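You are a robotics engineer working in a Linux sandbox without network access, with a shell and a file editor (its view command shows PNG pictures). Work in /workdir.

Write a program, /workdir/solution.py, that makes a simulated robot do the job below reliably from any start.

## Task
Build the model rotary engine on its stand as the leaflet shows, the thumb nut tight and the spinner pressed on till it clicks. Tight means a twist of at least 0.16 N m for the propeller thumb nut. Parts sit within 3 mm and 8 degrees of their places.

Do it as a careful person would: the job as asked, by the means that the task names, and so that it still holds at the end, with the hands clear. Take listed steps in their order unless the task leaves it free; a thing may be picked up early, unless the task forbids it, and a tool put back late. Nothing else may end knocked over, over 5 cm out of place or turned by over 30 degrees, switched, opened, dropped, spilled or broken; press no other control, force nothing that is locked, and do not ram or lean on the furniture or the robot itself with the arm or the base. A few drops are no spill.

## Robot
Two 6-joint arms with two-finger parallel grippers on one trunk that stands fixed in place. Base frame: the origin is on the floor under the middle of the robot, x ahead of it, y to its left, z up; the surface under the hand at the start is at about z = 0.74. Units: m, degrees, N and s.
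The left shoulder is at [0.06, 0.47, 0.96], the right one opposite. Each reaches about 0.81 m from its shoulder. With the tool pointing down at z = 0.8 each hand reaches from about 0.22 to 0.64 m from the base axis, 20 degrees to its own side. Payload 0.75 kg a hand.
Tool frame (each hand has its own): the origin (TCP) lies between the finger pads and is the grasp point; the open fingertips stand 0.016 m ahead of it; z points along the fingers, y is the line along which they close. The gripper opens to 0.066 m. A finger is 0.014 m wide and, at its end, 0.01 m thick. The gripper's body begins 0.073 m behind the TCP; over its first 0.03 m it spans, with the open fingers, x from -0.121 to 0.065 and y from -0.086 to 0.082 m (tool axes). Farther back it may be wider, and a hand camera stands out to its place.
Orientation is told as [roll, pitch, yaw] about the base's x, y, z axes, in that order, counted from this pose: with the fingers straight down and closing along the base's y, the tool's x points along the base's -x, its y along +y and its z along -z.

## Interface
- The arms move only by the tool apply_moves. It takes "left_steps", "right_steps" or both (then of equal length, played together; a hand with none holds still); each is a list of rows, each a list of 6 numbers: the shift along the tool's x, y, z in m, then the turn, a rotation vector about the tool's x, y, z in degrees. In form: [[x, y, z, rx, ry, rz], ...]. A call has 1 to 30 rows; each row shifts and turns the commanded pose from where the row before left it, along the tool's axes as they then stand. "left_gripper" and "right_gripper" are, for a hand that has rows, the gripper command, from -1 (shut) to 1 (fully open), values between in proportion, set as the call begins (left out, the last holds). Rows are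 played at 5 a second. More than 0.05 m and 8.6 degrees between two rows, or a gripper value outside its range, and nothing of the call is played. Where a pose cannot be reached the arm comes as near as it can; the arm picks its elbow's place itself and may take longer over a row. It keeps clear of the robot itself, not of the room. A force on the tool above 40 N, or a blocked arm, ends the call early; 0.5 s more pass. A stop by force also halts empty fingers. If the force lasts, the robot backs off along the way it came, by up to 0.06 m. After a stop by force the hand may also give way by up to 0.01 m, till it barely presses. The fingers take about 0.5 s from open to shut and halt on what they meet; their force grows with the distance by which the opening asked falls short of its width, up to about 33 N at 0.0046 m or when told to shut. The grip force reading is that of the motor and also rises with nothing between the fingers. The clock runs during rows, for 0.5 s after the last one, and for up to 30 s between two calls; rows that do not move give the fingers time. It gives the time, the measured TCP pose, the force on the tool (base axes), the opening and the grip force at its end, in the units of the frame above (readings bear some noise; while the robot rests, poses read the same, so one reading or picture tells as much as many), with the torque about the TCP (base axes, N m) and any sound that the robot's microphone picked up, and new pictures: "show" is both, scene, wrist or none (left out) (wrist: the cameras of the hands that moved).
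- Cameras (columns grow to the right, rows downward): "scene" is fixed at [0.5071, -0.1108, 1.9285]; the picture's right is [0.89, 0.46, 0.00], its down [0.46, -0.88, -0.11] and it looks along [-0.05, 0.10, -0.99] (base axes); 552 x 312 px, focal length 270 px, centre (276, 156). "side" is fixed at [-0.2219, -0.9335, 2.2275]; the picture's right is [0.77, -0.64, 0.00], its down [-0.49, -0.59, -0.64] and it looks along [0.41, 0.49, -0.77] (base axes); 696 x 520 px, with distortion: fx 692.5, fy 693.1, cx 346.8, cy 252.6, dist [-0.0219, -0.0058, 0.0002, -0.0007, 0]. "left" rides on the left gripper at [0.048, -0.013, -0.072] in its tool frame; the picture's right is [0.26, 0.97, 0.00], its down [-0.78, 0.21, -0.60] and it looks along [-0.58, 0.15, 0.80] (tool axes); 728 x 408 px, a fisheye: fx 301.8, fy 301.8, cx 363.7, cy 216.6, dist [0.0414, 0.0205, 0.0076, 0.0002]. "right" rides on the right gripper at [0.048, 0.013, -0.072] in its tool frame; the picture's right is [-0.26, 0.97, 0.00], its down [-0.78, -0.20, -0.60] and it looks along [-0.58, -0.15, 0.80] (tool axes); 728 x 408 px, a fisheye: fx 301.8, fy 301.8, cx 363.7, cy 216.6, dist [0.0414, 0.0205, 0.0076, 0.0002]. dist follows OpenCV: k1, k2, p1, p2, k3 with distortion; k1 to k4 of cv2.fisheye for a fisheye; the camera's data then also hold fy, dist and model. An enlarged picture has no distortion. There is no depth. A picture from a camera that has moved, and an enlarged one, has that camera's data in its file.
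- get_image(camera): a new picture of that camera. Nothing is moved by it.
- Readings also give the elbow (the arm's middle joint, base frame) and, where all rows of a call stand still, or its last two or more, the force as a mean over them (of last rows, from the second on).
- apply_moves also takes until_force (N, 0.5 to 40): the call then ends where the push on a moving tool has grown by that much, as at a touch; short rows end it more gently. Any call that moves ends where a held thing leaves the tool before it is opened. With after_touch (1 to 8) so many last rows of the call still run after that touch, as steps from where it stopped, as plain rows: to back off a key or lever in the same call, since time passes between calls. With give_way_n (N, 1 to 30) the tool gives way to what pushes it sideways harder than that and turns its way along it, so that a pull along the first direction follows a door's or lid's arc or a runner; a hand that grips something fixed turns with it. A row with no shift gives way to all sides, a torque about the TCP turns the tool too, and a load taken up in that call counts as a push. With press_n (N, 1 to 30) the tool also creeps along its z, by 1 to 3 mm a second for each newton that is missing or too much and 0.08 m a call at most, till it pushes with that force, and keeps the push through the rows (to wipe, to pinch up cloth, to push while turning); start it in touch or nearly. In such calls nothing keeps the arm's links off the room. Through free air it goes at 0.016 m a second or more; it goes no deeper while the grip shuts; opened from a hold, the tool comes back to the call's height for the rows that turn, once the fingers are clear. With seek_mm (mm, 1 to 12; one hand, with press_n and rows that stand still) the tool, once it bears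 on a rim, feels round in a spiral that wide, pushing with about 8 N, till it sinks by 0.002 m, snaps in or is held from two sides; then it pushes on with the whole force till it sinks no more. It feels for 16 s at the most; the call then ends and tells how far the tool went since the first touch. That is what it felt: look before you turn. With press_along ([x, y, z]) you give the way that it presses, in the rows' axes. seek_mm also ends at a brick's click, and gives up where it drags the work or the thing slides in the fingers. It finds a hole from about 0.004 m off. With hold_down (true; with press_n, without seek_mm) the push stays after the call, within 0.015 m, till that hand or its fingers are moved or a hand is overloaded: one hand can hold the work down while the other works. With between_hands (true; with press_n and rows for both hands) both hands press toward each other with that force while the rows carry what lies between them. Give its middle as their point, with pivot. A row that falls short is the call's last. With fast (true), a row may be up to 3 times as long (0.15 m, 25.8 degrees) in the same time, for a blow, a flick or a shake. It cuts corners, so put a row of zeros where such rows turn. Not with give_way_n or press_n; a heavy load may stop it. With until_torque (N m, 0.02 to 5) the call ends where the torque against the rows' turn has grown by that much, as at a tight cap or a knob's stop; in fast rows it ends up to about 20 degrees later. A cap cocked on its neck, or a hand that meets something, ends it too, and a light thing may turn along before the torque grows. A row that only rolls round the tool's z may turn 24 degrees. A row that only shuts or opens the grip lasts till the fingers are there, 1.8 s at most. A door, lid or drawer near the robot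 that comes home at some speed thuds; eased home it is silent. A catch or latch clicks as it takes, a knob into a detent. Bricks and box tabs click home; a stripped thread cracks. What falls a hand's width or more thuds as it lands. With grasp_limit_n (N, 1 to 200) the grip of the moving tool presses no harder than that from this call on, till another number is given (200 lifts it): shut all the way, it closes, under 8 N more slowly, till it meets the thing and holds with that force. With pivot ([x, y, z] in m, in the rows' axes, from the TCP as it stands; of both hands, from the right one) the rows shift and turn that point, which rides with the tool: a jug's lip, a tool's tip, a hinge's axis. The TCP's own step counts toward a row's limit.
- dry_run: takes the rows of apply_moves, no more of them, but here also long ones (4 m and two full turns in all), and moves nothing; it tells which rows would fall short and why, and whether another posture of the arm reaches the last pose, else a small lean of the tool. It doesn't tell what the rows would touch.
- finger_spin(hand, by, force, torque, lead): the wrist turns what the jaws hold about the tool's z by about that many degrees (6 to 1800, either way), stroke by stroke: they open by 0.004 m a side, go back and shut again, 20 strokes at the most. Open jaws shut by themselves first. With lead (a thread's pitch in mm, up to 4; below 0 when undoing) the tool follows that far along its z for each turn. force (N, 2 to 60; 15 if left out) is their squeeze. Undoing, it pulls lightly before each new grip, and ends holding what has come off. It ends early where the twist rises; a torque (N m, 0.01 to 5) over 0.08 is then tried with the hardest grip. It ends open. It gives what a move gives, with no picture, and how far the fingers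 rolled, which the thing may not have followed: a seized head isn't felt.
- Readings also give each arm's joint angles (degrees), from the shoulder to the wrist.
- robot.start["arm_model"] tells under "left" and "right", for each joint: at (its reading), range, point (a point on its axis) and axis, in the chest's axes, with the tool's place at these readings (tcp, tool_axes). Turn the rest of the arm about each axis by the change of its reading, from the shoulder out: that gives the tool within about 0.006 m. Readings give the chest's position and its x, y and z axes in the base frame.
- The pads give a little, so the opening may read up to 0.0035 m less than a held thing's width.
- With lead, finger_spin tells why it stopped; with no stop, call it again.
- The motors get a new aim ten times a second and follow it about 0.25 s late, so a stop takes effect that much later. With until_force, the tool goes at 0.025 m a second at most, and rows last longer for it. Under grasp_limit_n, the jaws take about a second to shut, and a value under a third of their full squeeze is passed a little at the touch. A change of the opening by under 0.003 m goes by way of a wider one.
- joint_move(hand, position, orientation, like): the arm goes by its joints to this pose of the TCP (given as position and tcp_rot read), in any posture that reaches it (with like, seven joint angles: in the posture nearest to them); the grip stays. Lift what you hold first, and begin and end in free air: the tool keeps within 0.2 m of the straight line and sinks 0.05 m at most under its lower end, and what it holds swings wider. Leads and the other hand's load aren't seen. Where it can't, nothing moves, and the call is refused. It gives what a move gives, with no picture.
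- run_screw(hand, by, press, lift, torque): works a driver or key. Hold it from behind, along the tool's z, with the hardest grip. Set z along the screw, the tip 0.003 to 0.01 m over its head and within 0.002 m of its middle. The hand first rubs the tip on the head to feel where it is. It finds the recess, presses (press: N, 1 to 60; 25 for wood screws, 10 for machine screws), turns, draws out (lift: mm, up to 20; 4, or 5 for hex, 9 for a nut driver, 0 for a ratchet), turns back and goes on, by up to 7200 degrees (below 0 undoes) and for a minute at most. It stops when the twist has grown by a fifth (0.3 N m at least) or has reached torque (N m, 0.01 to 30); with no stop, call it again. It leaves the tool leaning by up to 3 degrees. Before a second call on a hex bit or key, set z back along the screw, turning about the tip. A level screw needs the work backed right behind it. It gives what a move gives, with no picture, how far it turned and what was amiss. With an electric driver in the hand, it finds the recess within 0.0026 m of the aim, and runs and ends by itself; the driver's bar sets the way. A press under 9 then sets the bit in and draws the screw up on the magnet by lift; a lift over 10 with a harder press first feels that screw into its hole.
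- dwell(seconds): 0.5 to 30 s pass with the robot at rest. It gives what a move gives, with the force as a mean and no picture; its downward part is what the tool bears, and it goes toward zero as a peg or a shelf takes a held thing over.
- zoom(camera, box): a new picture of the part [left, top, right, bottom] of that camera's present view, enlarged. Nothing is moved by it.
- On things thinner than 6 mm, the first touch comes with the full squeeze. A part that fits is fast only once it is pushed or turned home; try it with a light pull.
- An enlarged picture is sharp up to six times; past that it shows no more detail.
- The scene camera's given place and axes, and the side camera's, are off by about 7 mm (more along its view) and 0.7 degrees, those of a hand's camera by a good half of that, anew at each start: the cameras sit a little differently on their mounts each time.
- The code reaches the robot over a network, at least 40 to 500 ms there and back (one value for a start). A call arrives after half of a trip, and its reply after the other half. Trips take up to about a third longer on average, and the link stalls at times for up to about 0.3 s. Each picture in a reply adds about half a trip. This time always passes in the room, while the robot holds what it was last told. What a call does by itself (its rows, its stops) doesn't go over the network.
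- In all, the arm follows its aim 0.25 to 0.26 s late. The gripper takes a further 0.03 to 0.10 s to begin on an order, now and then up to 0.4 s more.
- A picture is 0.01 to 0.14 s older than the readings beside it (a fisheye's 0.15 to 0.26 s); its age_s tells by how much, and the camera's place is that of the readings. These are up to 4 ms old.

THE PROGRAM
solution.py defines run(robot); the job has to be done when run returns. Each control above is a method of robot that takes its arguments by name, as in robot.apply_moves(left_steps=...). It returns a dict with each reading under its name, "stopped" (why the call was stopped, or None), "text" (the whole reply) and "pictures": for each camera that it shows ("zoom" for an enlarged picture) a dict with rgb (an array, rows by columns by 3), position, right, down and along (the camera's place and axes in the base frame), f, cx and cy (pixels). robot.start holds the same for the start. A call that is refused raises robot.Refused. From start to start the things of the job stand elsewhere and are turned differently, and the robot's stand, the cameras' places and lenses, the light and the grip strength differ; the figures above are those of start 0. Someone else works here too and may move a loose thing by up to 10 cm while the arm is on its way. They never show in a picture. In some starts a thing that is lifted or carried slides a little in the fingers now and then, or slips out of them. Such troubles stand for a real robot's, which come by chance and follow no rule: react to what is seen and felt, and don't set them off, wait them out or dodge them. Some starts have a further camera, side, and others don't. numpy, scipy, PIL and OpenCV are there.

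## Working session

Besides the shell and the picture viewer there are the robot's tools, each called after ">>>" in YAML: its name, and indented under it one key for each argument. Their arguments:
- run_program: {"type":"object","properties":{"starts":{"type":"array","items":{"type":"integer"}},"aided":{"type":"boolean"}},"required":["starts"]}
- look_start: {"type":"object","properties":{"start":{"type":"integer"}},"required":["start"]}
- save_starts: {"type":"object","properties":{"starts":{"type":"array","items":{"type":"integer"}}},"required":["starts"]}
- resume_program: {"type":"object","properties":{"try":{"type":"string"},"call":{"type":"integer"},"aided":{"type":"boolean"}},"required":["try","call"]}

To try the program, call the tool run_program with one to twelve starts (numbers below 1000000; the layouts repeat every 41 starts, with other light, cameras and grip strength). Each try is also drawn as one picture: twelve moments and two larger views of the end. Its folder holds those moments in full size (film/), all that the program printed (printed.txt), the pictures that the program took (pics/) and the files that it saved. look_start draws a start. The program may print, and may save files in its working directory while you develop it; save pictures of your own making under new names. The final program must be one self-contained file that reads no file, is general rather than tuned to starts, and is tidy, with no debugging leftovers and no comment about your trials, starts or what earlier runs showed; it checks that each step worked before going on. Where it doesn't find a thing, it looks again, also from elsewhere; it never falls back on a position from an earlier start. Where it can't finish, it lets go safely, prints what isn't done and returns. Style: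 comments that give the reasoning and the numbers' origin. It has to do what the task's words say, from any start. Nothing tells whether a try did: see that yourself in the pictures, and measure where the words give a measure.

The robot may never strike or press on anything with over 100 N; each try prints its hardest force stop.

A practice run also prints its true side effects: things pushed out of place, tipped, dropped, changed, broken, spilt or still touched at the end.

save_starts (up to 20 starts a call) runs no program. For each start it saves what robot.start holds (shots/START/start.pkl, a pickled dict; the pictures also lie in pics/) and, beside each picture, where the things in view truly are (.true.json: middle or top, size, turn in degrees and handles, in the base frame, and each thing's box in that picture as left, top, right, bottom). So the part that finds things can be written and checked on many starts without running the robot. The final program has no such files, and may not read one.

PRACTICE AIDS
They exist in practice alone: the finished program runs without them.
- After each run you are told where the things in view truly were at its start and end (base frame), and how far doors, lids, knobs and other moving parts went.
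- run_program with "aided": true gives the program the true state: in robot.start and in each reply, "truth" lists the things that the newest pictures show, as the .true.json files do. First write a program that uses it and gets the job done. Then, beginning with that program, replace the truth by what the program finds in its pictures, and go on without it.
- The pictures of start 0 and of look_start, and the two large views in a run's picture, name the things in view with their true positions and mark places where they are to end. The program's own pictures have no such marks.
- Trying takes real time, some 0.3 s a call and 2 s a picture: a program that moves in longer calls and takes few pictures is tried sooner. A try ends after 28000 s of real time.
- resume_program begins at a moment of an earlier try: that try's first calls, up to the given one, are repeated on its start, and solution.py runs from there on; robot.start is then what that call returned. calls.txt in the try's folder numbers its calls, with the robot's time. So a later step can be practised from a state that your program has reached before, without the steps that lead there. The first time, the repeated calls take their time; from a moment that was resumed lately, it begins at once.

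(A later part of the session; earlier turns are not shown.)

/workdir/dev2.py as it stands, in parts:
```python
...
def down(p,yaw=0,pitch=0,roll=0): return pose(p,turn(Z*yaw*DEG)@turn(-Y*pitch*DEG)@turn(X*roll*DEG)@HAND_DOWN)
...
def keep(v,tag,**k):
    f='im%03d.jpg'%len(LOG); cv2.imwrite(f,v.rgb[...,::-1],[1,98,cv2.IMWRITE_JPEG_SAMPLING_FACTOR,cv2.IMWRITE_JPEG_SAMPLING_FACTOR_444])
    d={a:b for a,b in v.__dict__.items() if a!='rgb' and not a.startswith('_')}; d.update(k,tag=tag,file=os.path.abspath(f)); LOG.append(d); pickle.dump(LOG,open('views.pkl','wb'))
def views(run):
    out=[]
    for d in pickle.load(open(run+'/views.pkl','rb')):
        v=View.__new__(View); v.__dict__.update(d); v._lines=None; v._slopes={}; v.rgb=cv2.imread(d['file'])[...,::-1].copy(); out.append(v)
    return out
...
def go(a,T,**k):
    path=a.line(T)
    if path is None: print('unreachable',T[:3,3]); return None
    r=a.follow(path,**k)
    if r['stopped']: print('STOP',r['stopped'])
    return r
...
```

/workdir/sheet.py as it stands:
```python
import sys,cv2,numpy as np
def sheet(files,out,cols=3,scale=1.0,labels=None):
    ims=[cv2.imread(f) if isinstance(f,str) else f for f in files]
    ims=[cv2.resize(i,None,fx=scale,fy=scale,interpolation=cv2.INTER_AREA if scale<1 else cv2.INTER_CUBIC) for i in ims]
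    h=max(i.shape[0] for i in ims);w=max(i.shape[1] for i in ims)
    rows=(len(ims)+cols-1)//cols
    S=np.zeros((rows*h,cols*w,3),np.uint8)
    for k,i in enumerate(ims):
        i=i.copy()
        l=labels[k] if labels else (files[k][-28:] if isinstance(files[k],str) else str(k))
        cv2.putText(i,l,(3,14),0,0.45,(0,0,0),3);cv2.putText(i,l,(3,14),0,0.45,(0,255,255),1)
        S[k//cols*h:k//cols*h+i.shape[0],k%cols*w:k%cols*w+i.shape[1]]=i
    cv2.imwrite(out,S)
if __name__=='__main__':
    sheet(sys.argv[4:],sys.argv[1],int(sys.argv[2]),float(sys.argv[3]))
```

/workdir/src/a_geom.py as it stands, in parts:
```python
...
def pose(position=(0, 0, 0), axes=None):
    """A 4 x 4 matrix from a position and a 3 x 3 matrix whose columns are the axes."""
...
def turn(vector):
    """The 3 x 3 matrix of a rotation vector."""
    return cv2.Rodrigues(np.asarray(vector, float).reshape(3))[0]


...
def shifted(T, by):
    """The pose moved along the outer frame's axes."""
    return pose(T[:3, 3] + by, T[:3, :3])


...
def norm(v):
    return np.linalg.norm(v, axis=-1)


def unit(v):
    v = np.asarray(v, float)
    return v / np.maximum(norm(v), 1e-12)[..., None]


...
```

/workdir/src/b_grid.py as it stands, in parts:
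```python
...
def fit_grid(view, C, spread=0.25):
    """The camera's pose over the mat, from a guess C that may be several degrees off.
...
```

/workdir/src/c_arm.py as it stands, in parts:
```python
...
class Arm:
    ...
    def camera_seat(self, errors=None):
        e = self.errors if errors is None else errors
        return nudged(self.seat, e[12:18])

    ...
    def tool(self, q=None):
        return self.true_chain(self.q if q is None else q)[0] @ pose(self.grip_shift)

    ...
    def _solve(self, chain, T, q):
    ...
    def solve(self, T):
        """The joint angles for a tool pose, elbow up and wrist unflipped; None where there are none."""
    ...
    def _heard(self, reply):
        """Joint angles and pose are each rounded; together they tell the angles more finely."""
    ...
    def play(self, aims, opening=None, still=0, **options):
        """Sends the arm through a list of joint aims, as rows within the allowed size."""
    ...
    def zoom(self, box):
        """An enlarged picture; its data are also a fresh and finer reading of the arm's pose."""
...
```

View /workdir/v/a.png

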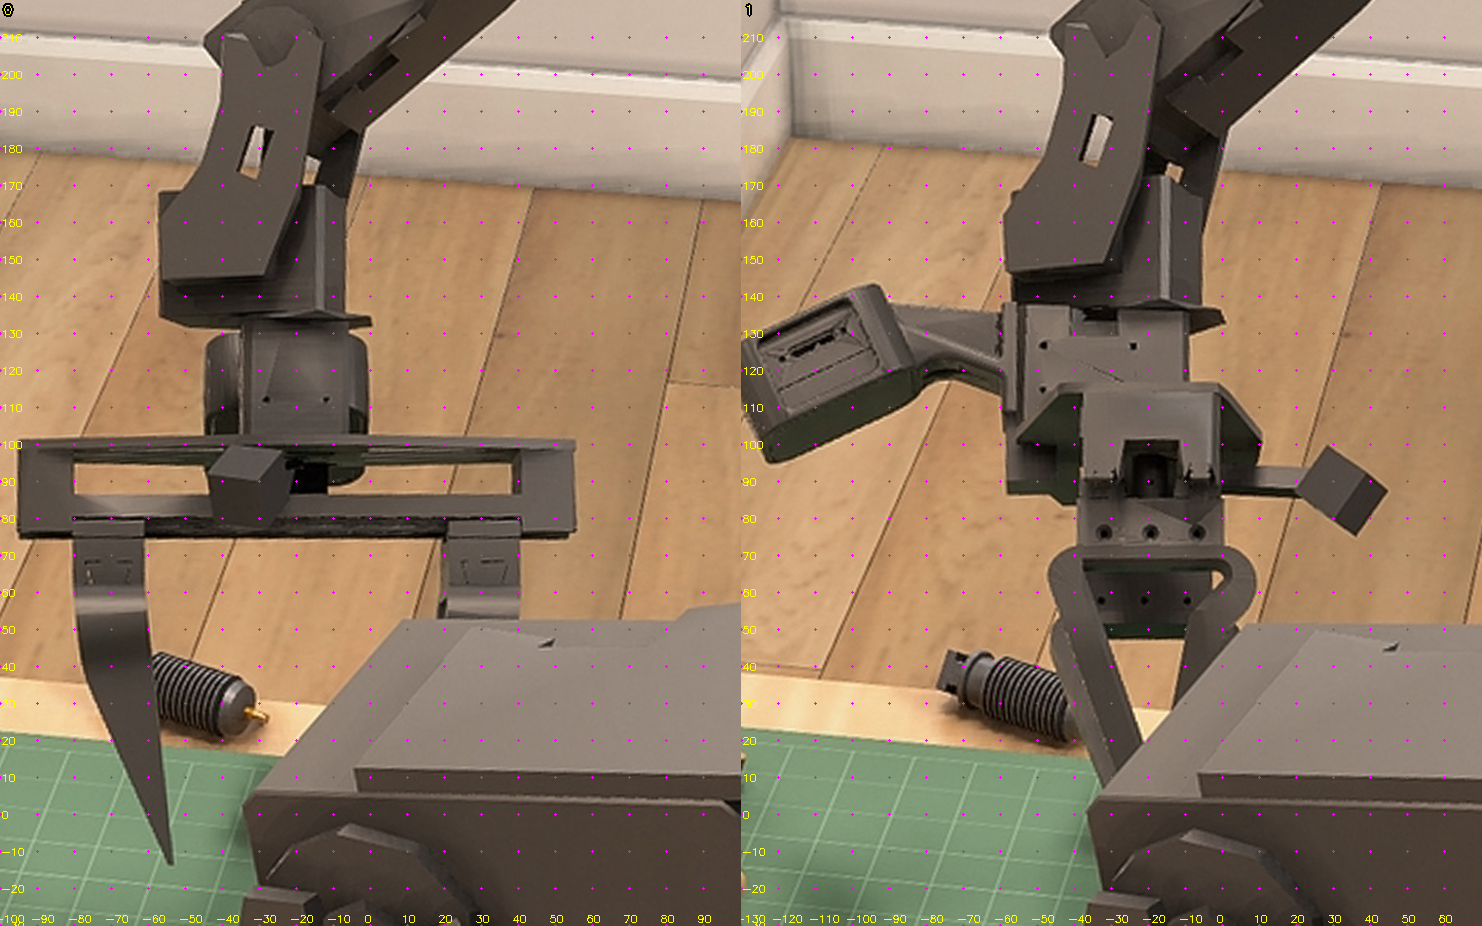

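View /workdir/v/b.png

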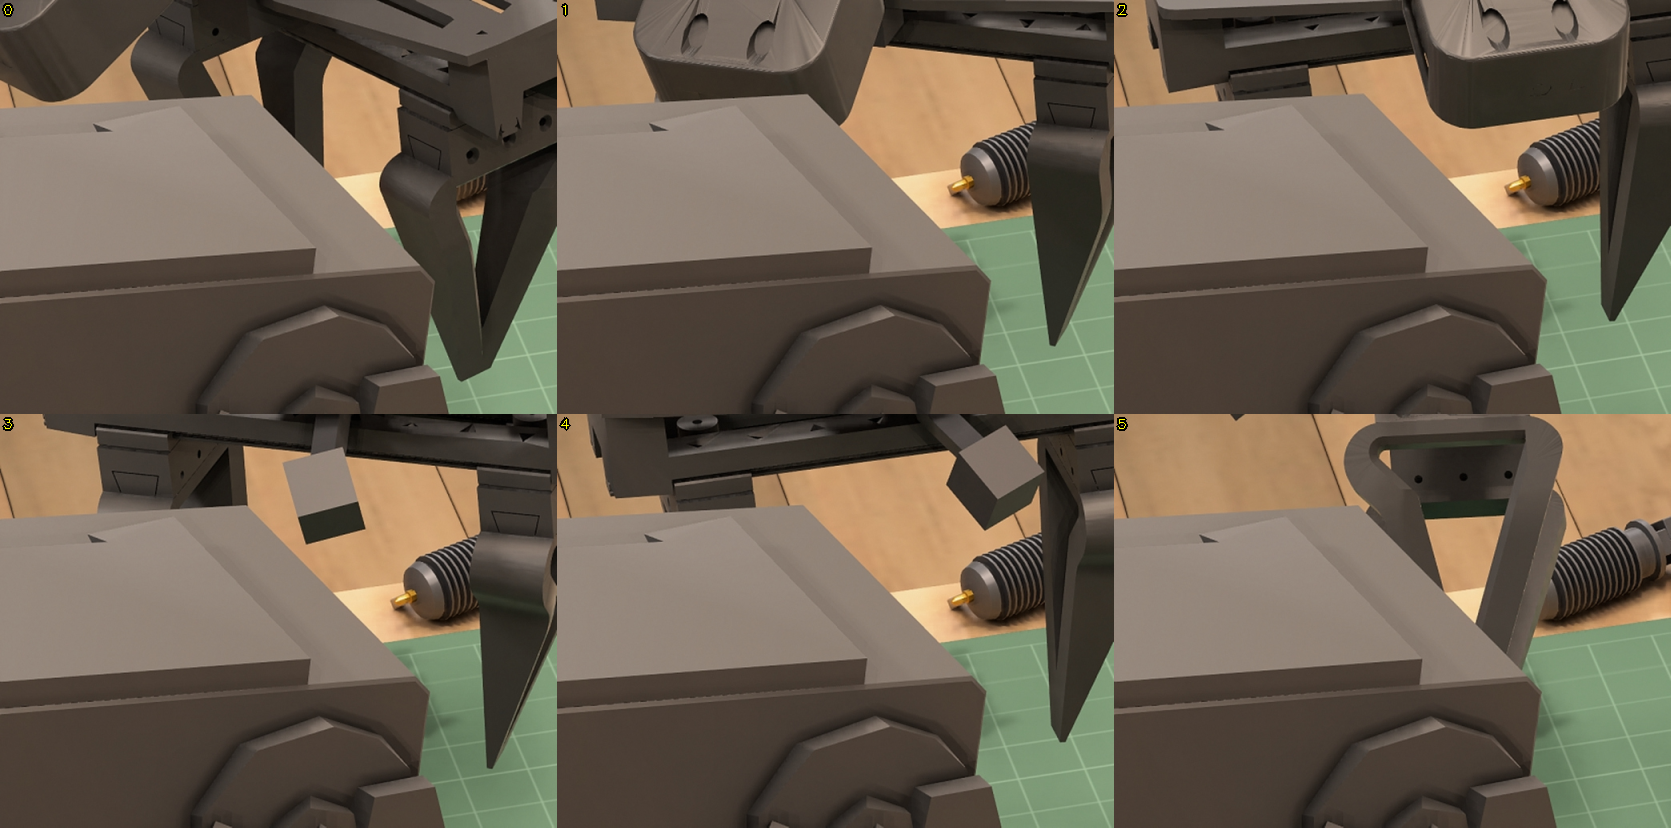

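```bash
cd /workdir
cat > t2.py <<'E'
from dev2 import *
from sheet import sheet
V=views('runs/006_start3')
idx=list(range(4,17))+list(range(26,43))
sheet([V[i].rgb[...,::-1] for i in idx],'v/a.png',6,0.38,labels=['%d %s'%(i,V[i].tag) for i in idx])
E
python3 t2.py
```

```text
(no output)
```

View /workdir/v/a.png

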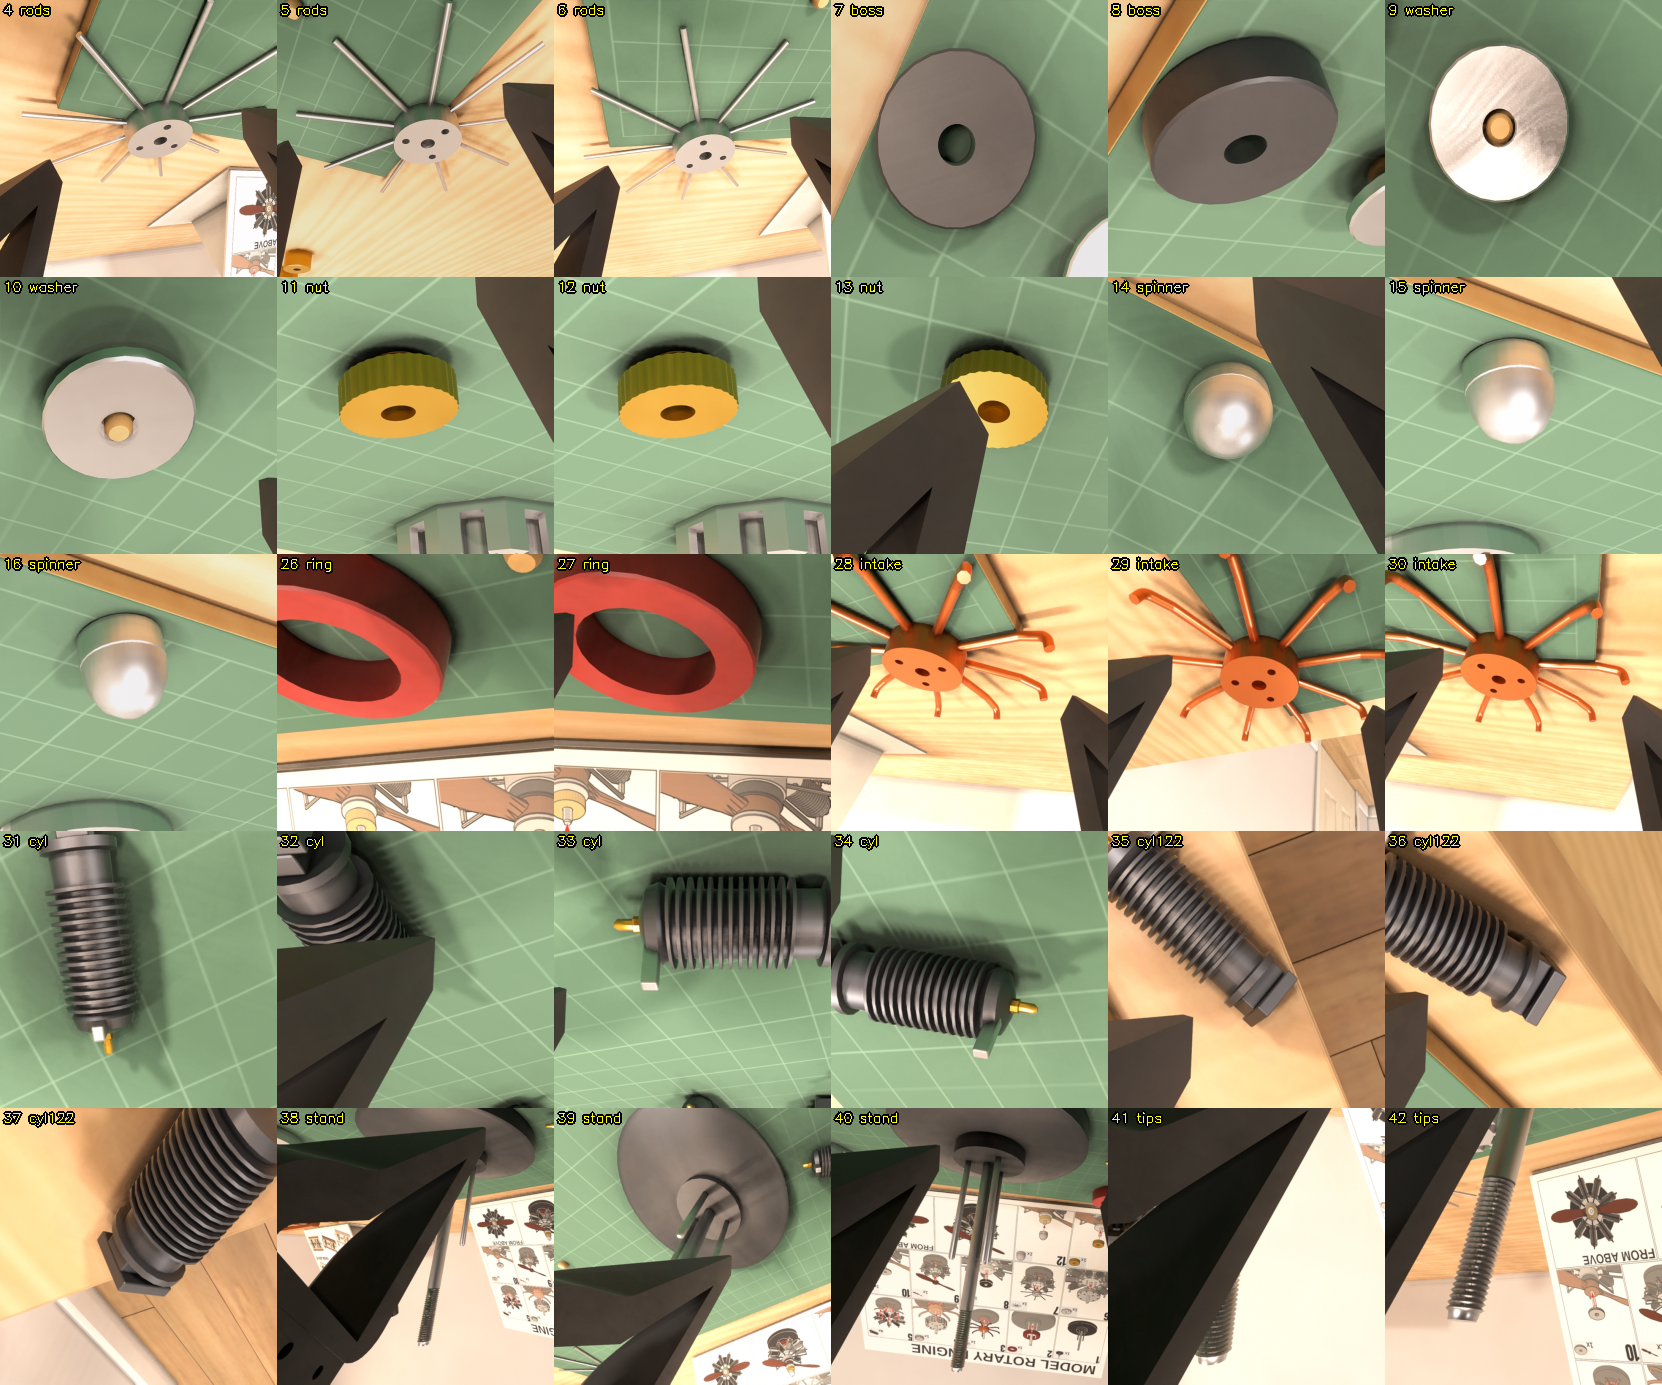

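```bash
cd /workdir; ls shots/0 shots/0/pics; python3 - <<'E'
from sheet import sheet
import cv2
ims=[cv2.imread(f'shots/{i}/pics/000_side.png')[100:420,60:660] for i in range(0,40,2)]
sheet(ims,'v/a.png',4,0.7,labels=[str(i) for i in range(0,40,2)])
E
```

```text
shots/0:
pics
start.pkl

shots/0/pics:
000_left.json
000_left.png
000_left.true.json
000_right.json
000_right.png
000_right.true.json
000_scene.json
000_scene.png
000_scene.true.json
000_side.json
000_side.png
000_side.true.json
```

View /workdir/v/a.png

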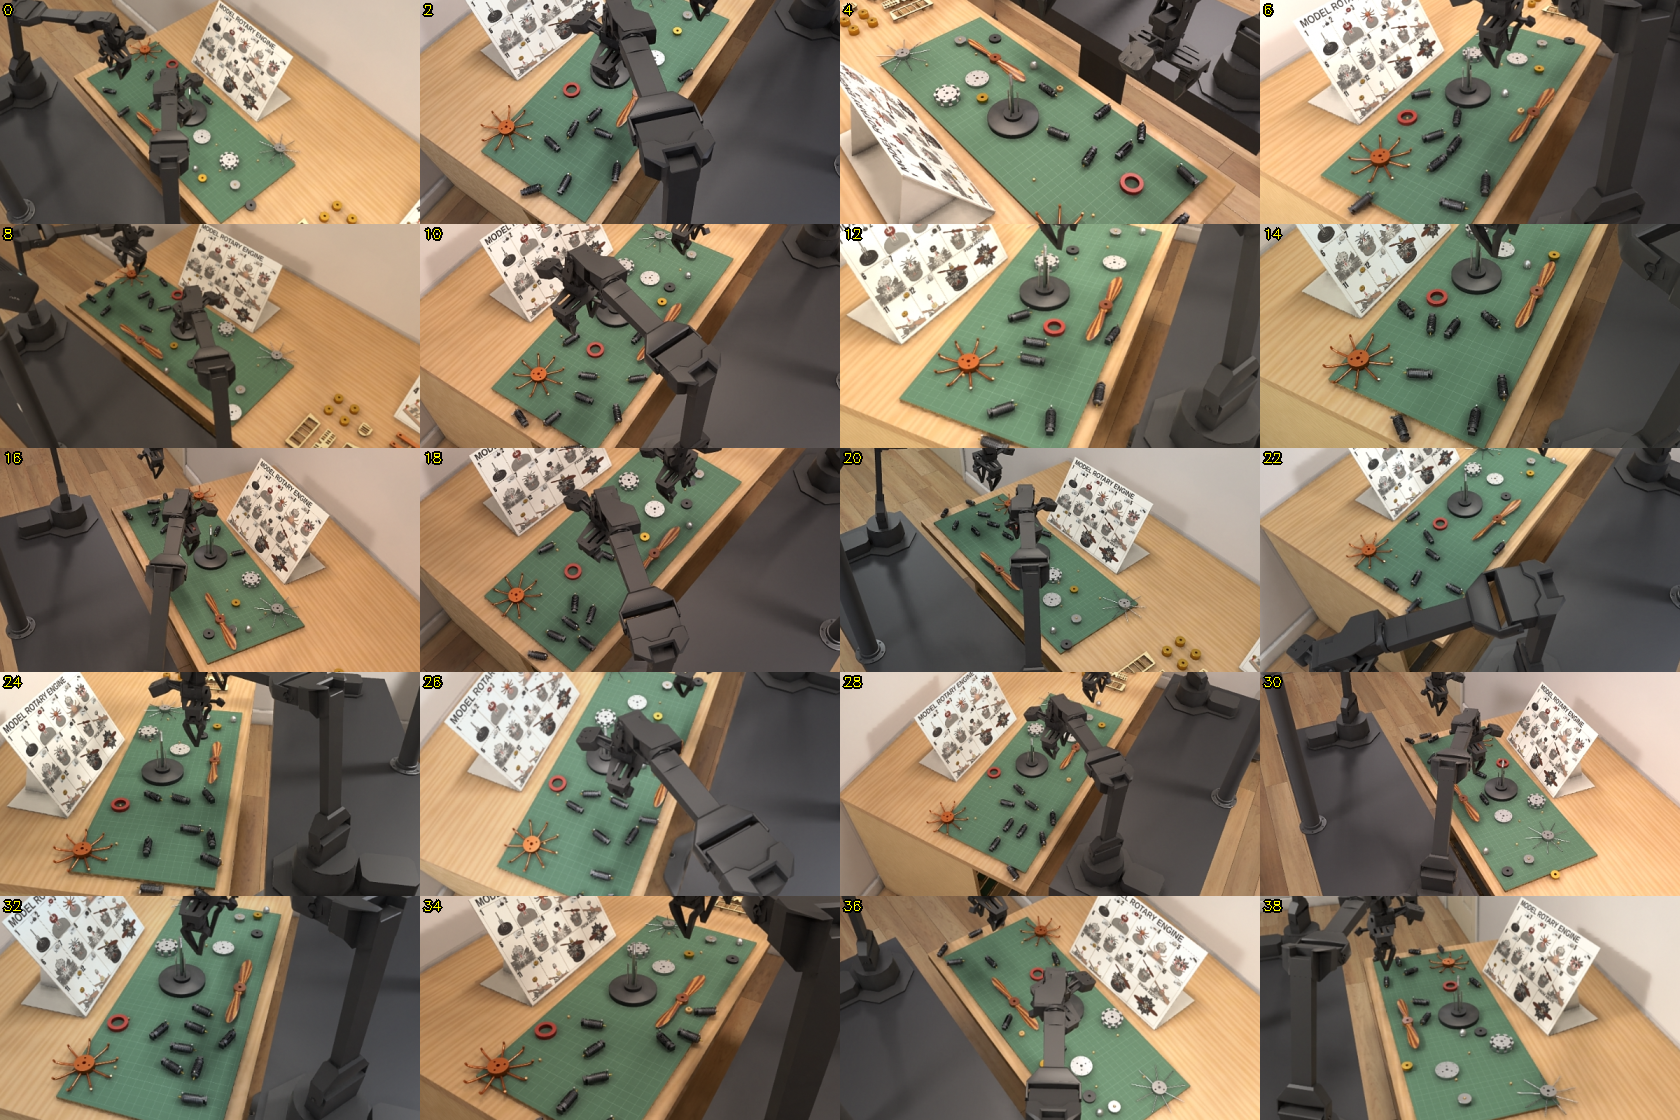

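```bash
cd /workdir; cat > solution.py <<'E'
import sys,time; sys.path.insert(0,'/workdir')
from dev2 import *
SIGHT=unit([-0.3,0,1.0])
def look_pose(a,target,dist,swing=0,lean0=0):
    out=np.arctan2(*(target-a.shoulder)[1::-1])
    cam=a.camera_seat()[:3,3]; ray=unit(np.array([0,0,0.085])-cam)
    base=turn(np.cross(HAND_DOWN@ray,-Z)/norm(np.cross(HAND_DOWN@ray,-Z))*np.arccos(ray[2]))@HAND_DOWN
    for lean in range(lean0,60,5):
        R=turn(Z*out)@turn(-Y*lean*DEG)@turn(Z*swing*DEG)@base
        T=pose(target-R@(cam+ray*dist),R)
        if a.solve(T) is not None: return T,lean
    return None,None
def run(robot):
    t0=time.time(); pickle.dump(robot.start,open('start.pkl','wb'))
    mat=pose([0,0,0.749]); L,R=Arm(robot,'left',mat),Arm(robot,'right',mat)
    def jgo(a,T,**k):
        q=a.solve(T); n=int(np.ceil(np.abs(q-a.q).max()/(8*DEG)))+1
        return go(a,T,**k)
    go(L,down([0.25,0.42,0.25],-15))
    for a,spots in ((R,[(0.36,0.0,0),(0.58,-0.02,30),(0.58,-0.22,-40),(0.36,-0.2,-80),(0.36,-0.42,40),(0.60,-0.42,80)]),
                    (L,[(0.36,0.14,0),(0.58,0.16,-30),(0.58,0.36,40),(0.36,0.36,80),(0.36,0.56,-40),(0.60,0.56,-80)])):
        for x,y,sw in spots:
            T,lean=look_pose(a,np.array([x,y,0.0]),0.36,sw)
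            if T is None: print('none',x,y); continue
            go(a,T,still=2)
            v=a.zoom([215,0,470,260] if a is R else [258,0,513,260]); C=fit_grid(v,v.pose)
            print(a.side,x,y,lean,T[:3,3],None if C is None else gap(v.pose,C)/np.r_[[MM]*3,[DEG]*3],getattr(v,'grid_quality',None))
            keep(v,'survey',side=a.side,C=C,tool=a.tool())
        go(a,down([0.25,0.42 if a is L else -0.42,0.25],-15 if a is L else 15))
    print('wall',t0,time.time()-t0, robot.dwell(seconds=0.5)['clock'])
E
```

```text
(no output)
```

>>> run_program:
  starts: [4,8,14,30]
  aided: true

```text
start 4: the program ran to its end; ended at 50 s after 28 calls; force stops 0; side effects: none; picture: runs/008_start4/film.png
truly, at the start (base frame, m): mounting ring middle [0.439, 0.454, 0.755], turned 132.0 degrees; intake pipe ring middle [0.653, 0.446, 0.757], turned 103.0 degrees; crankcase middle [0.585, -0.049, 0.759], turned -90.0 degrees; finned cylinder middle [0.382, 0.383, 0.763], turned -175.0 degrees; finned cylinder middle [0.326, 0.264, 0.763], turned -177.0 degrees; finned cylinder middle [0.373, 0.11, 0.763], turned 93.0 degrees; finned cylinder middle [0.44, 0.582, 0.754], turned 1.0 degrees; finned cylinder middle [0.46, 0.242, 0.763], turned -69.0 degrees; finned cylinder middle [0.308, 0.376, 0.763], turned -144.0 degrees; finned cylinder middle [0.333, 0.527, 0.763], turned -99.0 degrees; finned cylinder middle [0.454, 0.341, 0.763], turned 18.0 degrees; finned cylinder middle [0.511, 0.572, 0.76], turned 95.0 degrees; crankcase cover middle [0.485, -0.054, 0.754], turned -90.0 degrees; push rod ring middle [0.582, -0.292, 0.756], turned -122.0 degrees; propeller boss middle [0.333, -0.171, 0.754], turned 87.0 degrees; wooden propeller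 middle [0.394, -0.091, 0.756], turned -89.0 degrees
truly, at the end (base frame, m): mounting ring middle [0.439, 0.454, 0.755], turned 132.0 degrees; intake pipe ring middle [0.653, 0.446, 0.757], turned 103.0 degrees; crankcase middle [0.585, -0.049, 0.759], turned -90.0 degrees; finned cylinder middle [0.382, 0.383, 0.763], turned -175.0 degrees; finned cylinder middle [0.326, 0.264, 0.763], turned -177.0 degrees; finned cylinder middle [0.373, 0.11, 0.763], turned 93.0 degrees; finned cylinder middle [0.44, 0.582, 0.754], turned 1.0 degrees; finned cylinder middle [0.46, 0.242, 0.763], turned -69.0 degrees; finned cylinder middle [0.308, 0.376, 0.763], turned -144.0 degrees; finned cylinder middle [0.333, 0.527, 0.763], turned -99.0 degrees; finned cylinder middle [0.454, 0.341, 0.763], turned 18.0 degrees; finned cylinder middle [0.511, 0.572, 0.76], turned 95.0 degrees; crankcase cover middle [0.485, -0.054, 0.754], turned -90.0 degrees; push rod ring middle [0.582, -0.292, 0.756], turned -122.0 degrees; propeller boss middle [0.333, -0.171, 0.754], turned 87.0 degrees; wooden propeller middle [0.394, -0.091, 0.756], turned -89.0 degrees
right 0.36 0.0 15 [ 0.34 -0.04  0.27] [17.81  0.71 -1.68  0.46 -4.7   4.9 ] (np.float64(0.9905919247353979), array([0., 0., 0., 0., 0., 0.]))
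right 0.58 -0.02 30 [ 0.49 -0.09  0.25] [-0.97  0.92  4.49 -1.99 -5.03  5.44] (np.float64(0.9923815833057303), array([0., 0., 0., 0., 0., 0.]))
right 0.58 -0.22 15 [ 0.54 -0.26  0.27] [-7.41 -5.39 -3.75 -2.74 -4.97  4.52] (np.float64(0.9987236758136566), array([0., 0., 0., 0., 0., 0.]))
right 0.36 -0.2 0 [ 0.38 -0.22  0.28] [ 9.35 -4.83 -3.26 -1.32 -5.4   4.94] (np.float64(0.9976479811838495), array([0., 0., 0., 0., 0., 0.]))
right 0.36 -0.42 0 [ 0.38 -0.41  0.28] [ 2.05 14.91  1.75 -1.94 -3.06  6.23] (np.float64(0.9993131868131868), array([0.  , 0.  , 0.  , 0.01, 0.  , 0.  ]))
MISMATCH [ 0.33 -2.27  3.06 -1.33 -1.74  0.06] [ 12.98  50.38  20.85 -16.18 114.98 -77.71] ["right joints allow a turn about the tool's z of: [250.0, -90.0]"]
right 0.6 -0.42 5 [ 0.59 -0.4   0.28] [  1.6  -17.68  25.97  -1.98  -6.42   5.27] (np.float64(0.9894440534834623), array([0.  , 0.  , 0.  , 0.01, 0.  , 0.  ]))
left 0.36 0.14 0 [0.38 0.13 0.28] [ 5.89 -2.51  5.55  2.64  1.06 -0.88] (np.float64(0.9934832192896709), array([0., 0., 0., 0., 0., 0.]))
left 0.58 0.16 20 [0.52 0.19 0.27] [ 3.42 -3.43  4.33  2.69  1.53 -0.5 ] (np.float64(0.9894657637321295), array([0., 0., 0., 0., 0., 0.]))
left 0.58 0.36 5 [0.57 0.38 0.28] [-0.57 14.9  -0.04  1.8   2.38 -1.15] (np.float64(0.9893842887473461), array([0., 0., 0., 0., 0., 0.]))
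left 0.36 0.36 0 [0.37 0.38 0.28] [ 0.79 -4.69 -0.45  1.45  2.26 -2.13] (np.float64(0.9946989776599773), array([0., 0., 0., 0., 0., 0.]))
left 0.36 0.56 0 [0.38 0.56 0.28] [-14.67  -6.89   6.25   1.03   3.1   -0.97] (np.float64(0.9783697632058288), array([0., 0., 0., 0., 0., 0.]))
left 0.6 0.56 10 [0.57 0.53 0.27] [ 4.39 -8.56  4.73  1.56  2.87 -0.09] (np.float64(0.9802003816793893), array([0., 0., 0., 0., 0., 0.]))
wall 1797851622.080702 44.147199869155884 50.3

start 8: the program ran to its end; ended at 55 s after 28 calls; force stops 0; side effects: none; picture: runs/008_start8/film.png
truly, at the start (base frame, m): mounting ring middle [0.615, 0.284, 0.755], turned 8.0 degrees; intake pipe ring middle [0.566, 0.526, 0.757], turned -173.0 degrees; crankcase middle [0.607, 0.001, 0.759], turned -94.0 degrees; finned cylinder middle [0.346, 0.535, 0.763], turned 89.0 degrees; finned cylinder middle [0.52, 0.264, 0.763], turned 151.0 degrees; finned cylinder middle [0.501, 0.33, 0.763], turned 38.0 degrees; finned cylinder middle [0.427, 0.503, 0.763], turned -153.0 degrees; finned cylinder middle [0.341, 0.433, 0.763], turned 11.0 degrees; finned cylinder middle [0.389, 0.239, 0.763], turned -75.0 degrees; finned cylinder middle [0.439, 0.588, 0.753], turned 114.0 degrees; finned cylinder middle [0.513, 0.387, 0.763], turned -12.0 degrees; finned cylinder middle [0.629, 0.386, 0.763], turned 73.0 degrees; crankcase cover middle [0.329, -0.269, 0.754], turned -150.0 degrees; push rod ring middle [0.635, -0.231, 0.756], turned -144.0 degrees; propeller boss middle [0.388, -0.017, 0.754], turned 16.0 degrees; wooden propeller middle [0.333, 0.208, 0.757], turned 88.0 degrees
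truly, at the end (base frame, m): mounting ring middle [0.615, 0.284, 0.755], turned 8.0 degrees; intake pipe ring middle [0.566, 0.526, 0.757], turned -173.0 degrees; crankcase middle [0.607, 0.001, 0.759], turned -94.0 degrees; finned cylinder middle [0.346, 0.535, 0.763], turned 89.0 degrees; finned cylinder middle [0.52, 0.264, 0.763], turned 151.0 degrees; finned cylinder middle [0.501, 0.33, 0.763], turned 38.0 degrees; finned cylinder middle [0.427, 0.503, 0.763], turned -153.0 degrees; finned cylinder middle [0.341, 0.433, 0.763], turned 11.0 degrees; finned cylinder middle [0.389, 0.239, 0.763], turned -75.0 degrees; finned cylinder middle [0.439, 0.588, 0.753], turned 114.0 degrees; finned cylinder middle [0.513, 0.387, 0.763], turned -12.0 degrees; finned cylinder middle [0.629, 0.386, 0.763], turned 73.0 degrees; crankcase cover middle [0.329, -0.269, 0.754], turned -150.0 degrees; push rod ring middle [0.635, -0.231, 0.756], turned -144.0 degrees; propeller boss middle [0.388, -0.017, 0.754], turned 16.0 degrees; wooden propeller middle [0.333, 0.208, 0.757], turned 88.0 degrees
right 0.36 0.0 15 [ 0.34 -0.04  0.27] [-3.62 14.78 -0.7   1.48  0.36 -2.8 ] (np.float64(0.9974955277280859), array([0., 0., 0., 0., 0., 0.]))
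right 0.58 -0.02 30 [ 0.49 -0.09  0.25] [17.09 -6.95 -1.1   2.51  0.09 -2.68] (np.float64(0.9989597780859917), array([0., 0., 0., 0., 0., 0.]))
right 0.58 -0.22 15 [ 0.54 -0.26  0.27] [-1.86 -5.18  3.65  1.84  0.1  -3.13] (np.float64(0.9976068376068377), array([0., 0., 0., 0., 0., 0.]))
right 0.36 -0.2 0 [ 0.38 -0.22  0.28] [-0.45 -2.82  4.3   1.47  0.56 -3.47] (np.float64(0.9959742351046699), array([0., 0., 0., 0., 0., 0.]))
right 0.36 -0.42 0 [ 0.38 -0.41  0.28] [-4.18 13.64 -1.25  1.43 -1.53 -2.99] (np.float64(0.9946396664681358), array([0., 0., 0., 0., 0., 0.]))
right 0.6 -0.42 5 [ 0.58 -0.4   0.28] [ -1.86 -11.09  -0.85   2.09  -1.96  -1.94] (np.float64(0.9938922820655192), array([0.  , 0.  , 0.  , 0.01, 0.  , 0.  ]))
left 0.36 0.14 0 [0.38 0.13 0.28] [ 2.36 -0.31  3.24 -1.23 -0.02  1.08] (np.float64(0.9929388029589779), array([0., 0., 0., 0., 0., 0.]))
left 0.58 0.16 20 [0.52 0.19 0.27] [21.97 -0.05  3.56 -1.43 -0.21  0.95] (np.float64(0.9960668633235005), array([0., 0., 0., 0., 0., 0.]))
left 0.58 0.36 5 [0.58 0.38 0.28] [16.02  0.1   4.12 -1.01 -0.57  1.1 ] (np.float64(0.9924471299093656), array([0., 0., 0., 0., 0., 0.]))
left 0.36 0.36 0 [0.37 0.38 0.28] [-4.96 -3.5   5.11 -0.98 -0.5   1.67] (np.float64(0.9924006908462867), array([0., 0., 0., 0., 0., 0.]))
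left 0.36 0.56 0 [0.39 0.56 0.28] [-0.37  1.15  1.82 -0.65 -1.14  1.19] (np.float64(0.9871279163314561), array([0., 0., 0., 0., 0., 0.]))
left 0.6 0.56 10 [0.57 0.53 0.27] [ 3.07  0.1   2.72 -1.14 -1.03  0.77] (np.float64(0.9907462686567164), array([0., 0., 0., 0., 0., 0.]))
wall 1797851622.6585782 43.05854511260986 54.5

start 14: the program ran to its end; ended at 55 s after 28 calls; force stops 0; side effects: none; picture: runs/008_start14/film.png
truly, at the start (base frame, m): mounting ring middle [0.557, 0.143, 0.755], turned -85.0 degrees; intake pipe ring middle [0.616, 0.387, 0.757], turned -80.0 degrees; crankcase middle [0.585, -0.149, 0.759], turned -90.0 degrees; finned cylinder middle [0.409, 0.154, 0.763], turned 155.0 degrees; finned cylinder middle [0.452, 0.488, 0.753], turned -40.0 degrees; finned cylinder middle [0.526, 0.228, 0.763], turned 115.0 degrees; finned cylinder middle [0.311, 0.316, 0.763], turned 118.0 degrees; finned cylinder middle [0.479, 0.363, 0.763], turned 22.0 degrees; finned cylinder middle [0.602, 0.215, 0.763], turned -27.0 degrees; finned cylinder middle [0.312, 0.487, 0.754], turned -146.0 degrees; finned cylinder middle [0.329, 0.414, 0.763], turned -75.0 degrees; finned cylinder middle [0.476, 0.219, 0.763], turned -91.0 degrees; crankcase cover middle [0.486, -0.102, 0.754], turned 165.0 degrees; push rod ring middle [0.594, -0.333, 0.756], turned 166.0 degrees; propeller boss middle [0.42, -0.413, 0.751], turned 130.0 degrees; wooden propeller middle [0.342, 0.025, 0.765], turned -90.0 degrees
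truly, at the end (base frame, m): mounting ring middle [0.557, 0.143, 0.755], turned -85.0 degrees; intake pipe ring middle [0.616, 0.387, 0.757], turned -80.0 degrees; crankcase middle [0.585, -0.149, 0.759], turned -90.0 degrees; finned cylinder middle [0.409, 0.154, 0.763], turned 155.0 degrees; finned cylinder middle [0.452, 0.488, 0.753], turned -40.0 degrees; finned cylinder middle [0.526, 0.228, 0.763], turned 115.0 degrees; finned cylinder middle [0.311, 0.316, 0.763], turned 118.0 degrees; finned cylinder middle [0.479, 0.363, 0.763], turned 22.0 degrees; finned cylinder middle [0.602, 0.215, 0.763], turned -27.0 degrees; finned cylinder middle [0.312, 0.487, 0.754], turned -146.0 degrees; finned cylinder middle [0.329, 0.414, 0.763], turned -75.0 degrees; finned cylinder middle [0.476, 0.219, 0.763], turned -91.0 degrees; crankcase cover middle [0.486, -0.102, 0.754], turned 165.0 degrees; push rod ring middle [0.594, -0.333, 0.756], turned 166.0 degrees; propeller boss middle [0.42, -0.413, 0.751], turned 130.0 degrees; wooden propeller middle [0.342, 0.025, 0.765], turned -90.0 degrees
right 0.36 0.0 15 [ 0.34 -0.04  0.27] [ 7.27  8.63  0.39 -1.05  1.63 -0.67] (np.float64(0.9908783783783783), array([0., 0., 0., 0., 0., 0.]))
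right 0.58 -0.02 30 [ 0.49 -0.09  0.25] [  6.64 -10.77  -0.34  -0.48   1.78  -1.07] (np.float64(0.98918139199423), array([0., 0., 0., 0., 0., 0.]))
right 0.58 -0.22 15 [ 0.54 -0.26  0.27] [  1.98 -10.97  -0.18   0.36   2.02  -0.36] (np.float64(0.9945184025058731), array([0., 0., 0., 0., 0., 0.]))
right 0.36 -0.2 0 [ 0.38 -0.22  0.28] [ 1.37 -9.73  0.7   0.15  2.08 -0.57] (np.float64(0.9956043956043956), array([0., 0., 0., 0., 0., 0.]))
right 0.36 -0.42 0 [ 0.38 -0.41  0.28] [ 4.58 10.7   0.44  0.18  1.73 -1.23] (np.float64(0.9992506556762832), array([0., 0., 0., 0., 0., 0.]))
right 0.6 -0.42 5 [ 0.58 -0.4   0.28] [ 5.09 -9.4  -2.57  0.47  1.48 -1.02] (np.float64(0.9872971065631616), array([0., 0., 0., 0., 0., 0.]))
left 0.36 0.14 0 [0.38 0.13 0.28] [  3.58 -17.21   1.37  -1.85   2.45  -3.44] (np.float64(0.9941425317279532), array([0., 0., 0., 0., 0., 0.]))
left 0.58 0.16 20 [0.52 0.19 0.27] [ 3.14  1.95 -0.21 -1.    1.9  -3.42] (np.float64(0.988911988911989), array([0., 0., 0., 0., 0., 0.]))
left 0.58 0.36 5 [0.58 0.38 0.28] [16.4   0.72  2.43 -2.56 -0.08 -3.87] (np.float64(0.9902737752161384), array([0., 0., 0., 0., 0., 0.]))
left 0.36 0.36 0 [0.37 0.38 0.28] [-2.09 -5.18  3.72 -2.49 -0.37 -2.88] (np.float64(0.9972505891594659), array([0., 0., 0., 0., 0., 0.]))
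left 0.36 0.56 0 [0.39 0.56 0.28] [-1.22 -0.49 -0.33 -3.49  0.39 -2.63] (np.float64(0.9624876604146101), array([0., 0., 0., 0., 0., 0.]))
left 0.6 0.56 10 [0.57 0.53 0.27] [ 3.26  2.97 -1.98 -2.41  1.76 -3.09] (np.float64(0.9816933638443935), array([0.  , 0.  , 0.  , 0.01, 0.  , 0.  ]))
wall 1797851623.3202393 44.99103665351868 54.9

start 30: the program ran to its end; ended at 52 s after 28 calls; force stops 0; side effects: none; picture: runs/008_start30/film.png
truly, at the start (base frame, m): mounting ring middle [0.588, 0.116, 0.755], turned 23.0 degrees; intake pipe ring middle [0.558, 0.298, 0.757], turned -90.0 degrees; crankcase middle [0.59, -0.146, 0.759], turned -7.0 degrees; finned cylinder middle [0.482, 0.186, 0.763], turned -5.0 degrees; finned cylinder middle [0.506, 0.419, 0.754], turned -3.0 degrees; finned cylinder middle [0.37, 0.173, 0.763], turned 41.0 degrees; finned cylinder middle [0.388, 0.393, 0.763], turned 21.0 degrees; finned cylinder middle [0.328, 0.262, 0.763], turned 41.0 degrees; finned cylinder middle [0.291, 0.431, 0.758], turned -71.0 degrees; finned cylinder middle [0.469, 0.086, 0.763], turned 117.0 degrees; finned cylinder middle [0.37, 0.442, 0.754], turned -179.0 degrees; finned cylinder middle [0.417, -0.054, 0.763], turned 91.0 degrees; crankcase cover middle [0.442, -0.161, 0.754], turned -134.0 degrees; push rod ring middle [0.538, -0.315, 0.756], turned -2.0 degrees; propeller boss middle [0.332, -0.393, 0.754], turned 145.0 degrees; wooden propeller middle [0.342, -0.025, 0.765], turned -90.0 degrees
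truly, at the end (base frame, m): mounting ring middle [0.588, 0.116, 0.755], turned 23.0 degrees; intake pipe ring middle [0.558, 0.298, 0.757], turned -90.0 degrees; crankcase middle [0.59, -0.146, 0.759], turned -7.0 degrees; finned cylinder middle [0.482, 0.186, 0.763], turned -5.0 degrees; finned cylinder middle [0.506, 0.419, 0.754], turned -3.0 degrees; finned cylinder middle [0.37, 0.173, 0.763], turned 41.0 degrees; finned cylinder middle [0.388, 0.393, 0.763], turned 21.0 degrees; finned cylinder middle [0.328, 0.262, 0.763], turned 41.0 degrees; finned cylinder middle [0.291, 0.431, 0.758], turned -71.0 degrees; finned cylinder middle [0.469, 0.086, 0.763], turned 117.0 degrees; finned cylinder middle [0.37, 0.442, 0.754], turned -179.0 degrees; finned cylinder middle [0.417, -0.054, 0.763], turned 91.0 degrees; crankcase cover middle [0.442, -0.161, 0.754], turned -134.0 degrees; push rod ring middle [0.538, -0.315, 0.756], turned -2.0 degrees; propeller boss middle [0.332, -0.393, 0.754], turned 145.0 degrees; wooden propeller middle [0.342, -0.025, 0.765], turned -90.0 degrees
right 0.36 0.0 15 [ 0.34 -0.04  0.27] [ 4.52  8.59 -0.64 -1.69 -1.02 -1.51] (np.float64(0.9934361667213653), array([0., 0., 0., 0., 0., 0.]))
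right 0.58 -0.02 30 [ 0.49 -0.09  0.25] [  3.44 -10.15   0.06  -1.25  -0.56  -1.5 ] (np.float64(0.99635435654393), array([0., 0., 0., 0., 0., 0.]))
right 0.58 -0.22 15 [ 0.54 -0.26  0.27] [  6.33 -13.42  -4.09  -2.43   0.69  -1.05] (np.float64(0.9911533420707732), array([0., 0., 0., 0., 0., 0.]))
right 0.36 -0.2 0 [ 0.38 -0.22  0.28] [ 4.95  2.79 -5.39 -2.54  0.4  -0.5 ] (np.float64(0.9937933552391384), array([0., 0., 0., 0., 0., 0.]))
right 0.36 -0.42 0 [ 0.38 -0.41  0.28] [ 4.88  9.08 -1.1  -2.46 -0.11 -0.96] (np.float64(0.9980062660210767), array([0., 0., 0., 0., 0., 0.]))
right 0.6 -0.42 5 [ 0.58 -0.4   0.27] [ 0.26 -7.77 -1.29 -1.68 -0.09 -2.05] (np.float64(0.9949048913043478), array([0., 0., 0., 0., 0., 0.]))
left 0.36 0.14 0 [0.38 0.13 0.28] [ 0.22 -8.48  4.06 -2.81  2.16 -2.79] (np.float64(0.9945141065830722), array([0., 0., 0., 0., 0., 0.]))
left 0.58 0.16 20 [0.52 0.19 0.27] [-0.41 -8.14  2.09 -1.84  1.45 -2.93] (np.float64(0.9927588703837799), array([0., 0., 0., 0., 0., 0.]))
MISMATCH [-0.1  -1.27  2.6  -0.41 -1.19 -0.19] [  4.64  50.09  19.65  16.   117.35  38.55] ["left joints allow a turn about the tool's z of: [210.0, -130.0]"]
left 0.58 0.36 5 [0.58 0.38 0.28] [15.2  10.69  5.88 -3.35 -0.9  -3.09] (np.float64(0.9853137516688919), array([0., 0., 0., 0., 0., 0.]))
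left 0.36 0.36 0 [0.37 0.38 0.28] [ 17.16 -15.12   7.92  -3.17  -1.41  -1.84] (np.float64(0.9938848920863309), array([0., 0., 0., 0., 0., 0.]))
left 0.36 0.56 0 [0.38 0.56 0.28] [ 2.09 -2.58  1.52 -4.32  0.33 -2.45] (np.float64(0.9728434504792333), array([0.  , 0.01, 0.  , 0.01, 0.01, 0.01]))
left 0.6 0.56 10 [0.57 0.53 0.27] [-0.33 -4.7  -0.54 -2.73  0.8  -2.69] (np.float64(0.9830316742081447), array([0.  , 0.  , 0.  , 0.01, 0.  , 0.  ]))
wall 1797851624.078426 43.5705406665802 52.0
```

```bash
cd /workdir; ls runs; tail -qn1 runs/0{08,09,10,11}*/printed.txt
```

```text
003_start3
004_start3
005_start3
006_start3
007_start3
008_start14
008_start30
008_start4
008_start8
wall 1797851623.3202393 44.99103665351868 54.9
wall 1797851624.078426 43.5705406665802 52.0
wall 1797851622.080702 44.147199869155884 50.3
wall 1797851622.6585782 43.05854511260986 54.5tail: cannot open 'runs/009*/printed.txt' for reading: No such file or directory
tail: cannot open 'runs/010*/printed.txt' for reading: No such file or directory
tail: cannot open 'runs/011*/printed.txt' for reading: No such file or directory
```

```bash
cd /workdir
cat > solution.py <<'E'
import sys,time; sys.path.insert(0,'/workdir')
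from dev2 import *
def run(robot):
    mat=pose([0,0,0.749]); L,R=Arm(robot,'left',mat),Arm(robot,'right',mat); log=[]
    for a,sg in((L,1),(R,-1)):
        p=[0.25,sg*0.42,1.0]; r=robot.joint_move(hand=a.side,position=p,orientation=[0,0,0]); a._heard(r)
        a.command=pose(p,HAND_DOWN); a.aim=a._solve(a.chain,a.command,a.q); 
        if a is L: print(r['text'][-300:], (a.aim-a.q)/DEG)
    def step(a,aim,tag,**k):
        r=a.play([aim],**k); log.append((a.side,tag,r['clock'],a.aim.copy(),a.q.copy(),r[a.side+'_wrist_force'],r[a.side+'_torque']))
    for a,T in((L,down([0.42,0.3,0.08],-25,0)),(L,down([0.5,0.03,0.22],-45,30)),(R,down([0.3,-0.3,0.08],100,0)),(R,down([0.5,0.0,0.22],20,35))):
        go(a,shifted(T,Z*(0.25-T[2,3]))); q0=a.solve(T); go(a,T); step(a,q0-2*DEG*np.array([.5,1,1,1,.5,1]),'go',still=3)
        sc=np.array([.3,1,.6,1,.4,.8])*DEG
        for s in list(np.arange(-1.75,2.01,0.25))+[2]*3+list(np.arange(1.75,-2.01,-0.25))+[-2,0,0,0,2,0,0,-1,-1,1,1,1.5,0,0]:
            step(a,q0+s*sc,'stair')
        go(a,shifted(T,Z*(0.25-T[2,3]))); go(a,down([0.25,0.42 if a is L else -0.42,0.25]))
    pickle.dump(log,open('log.pkl','wb'))
E
cat > t3.py <<'E'
from dev2 import *
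from sheet import sheet
for s in (4,14):
    V=views('runs/008_start%d'%s)
    sheet([v.rgb[...,::-1] for v in V],'v/s%d.png'%s,4,0.55)
E
python3 t3.py
```

```text
(no output)
```

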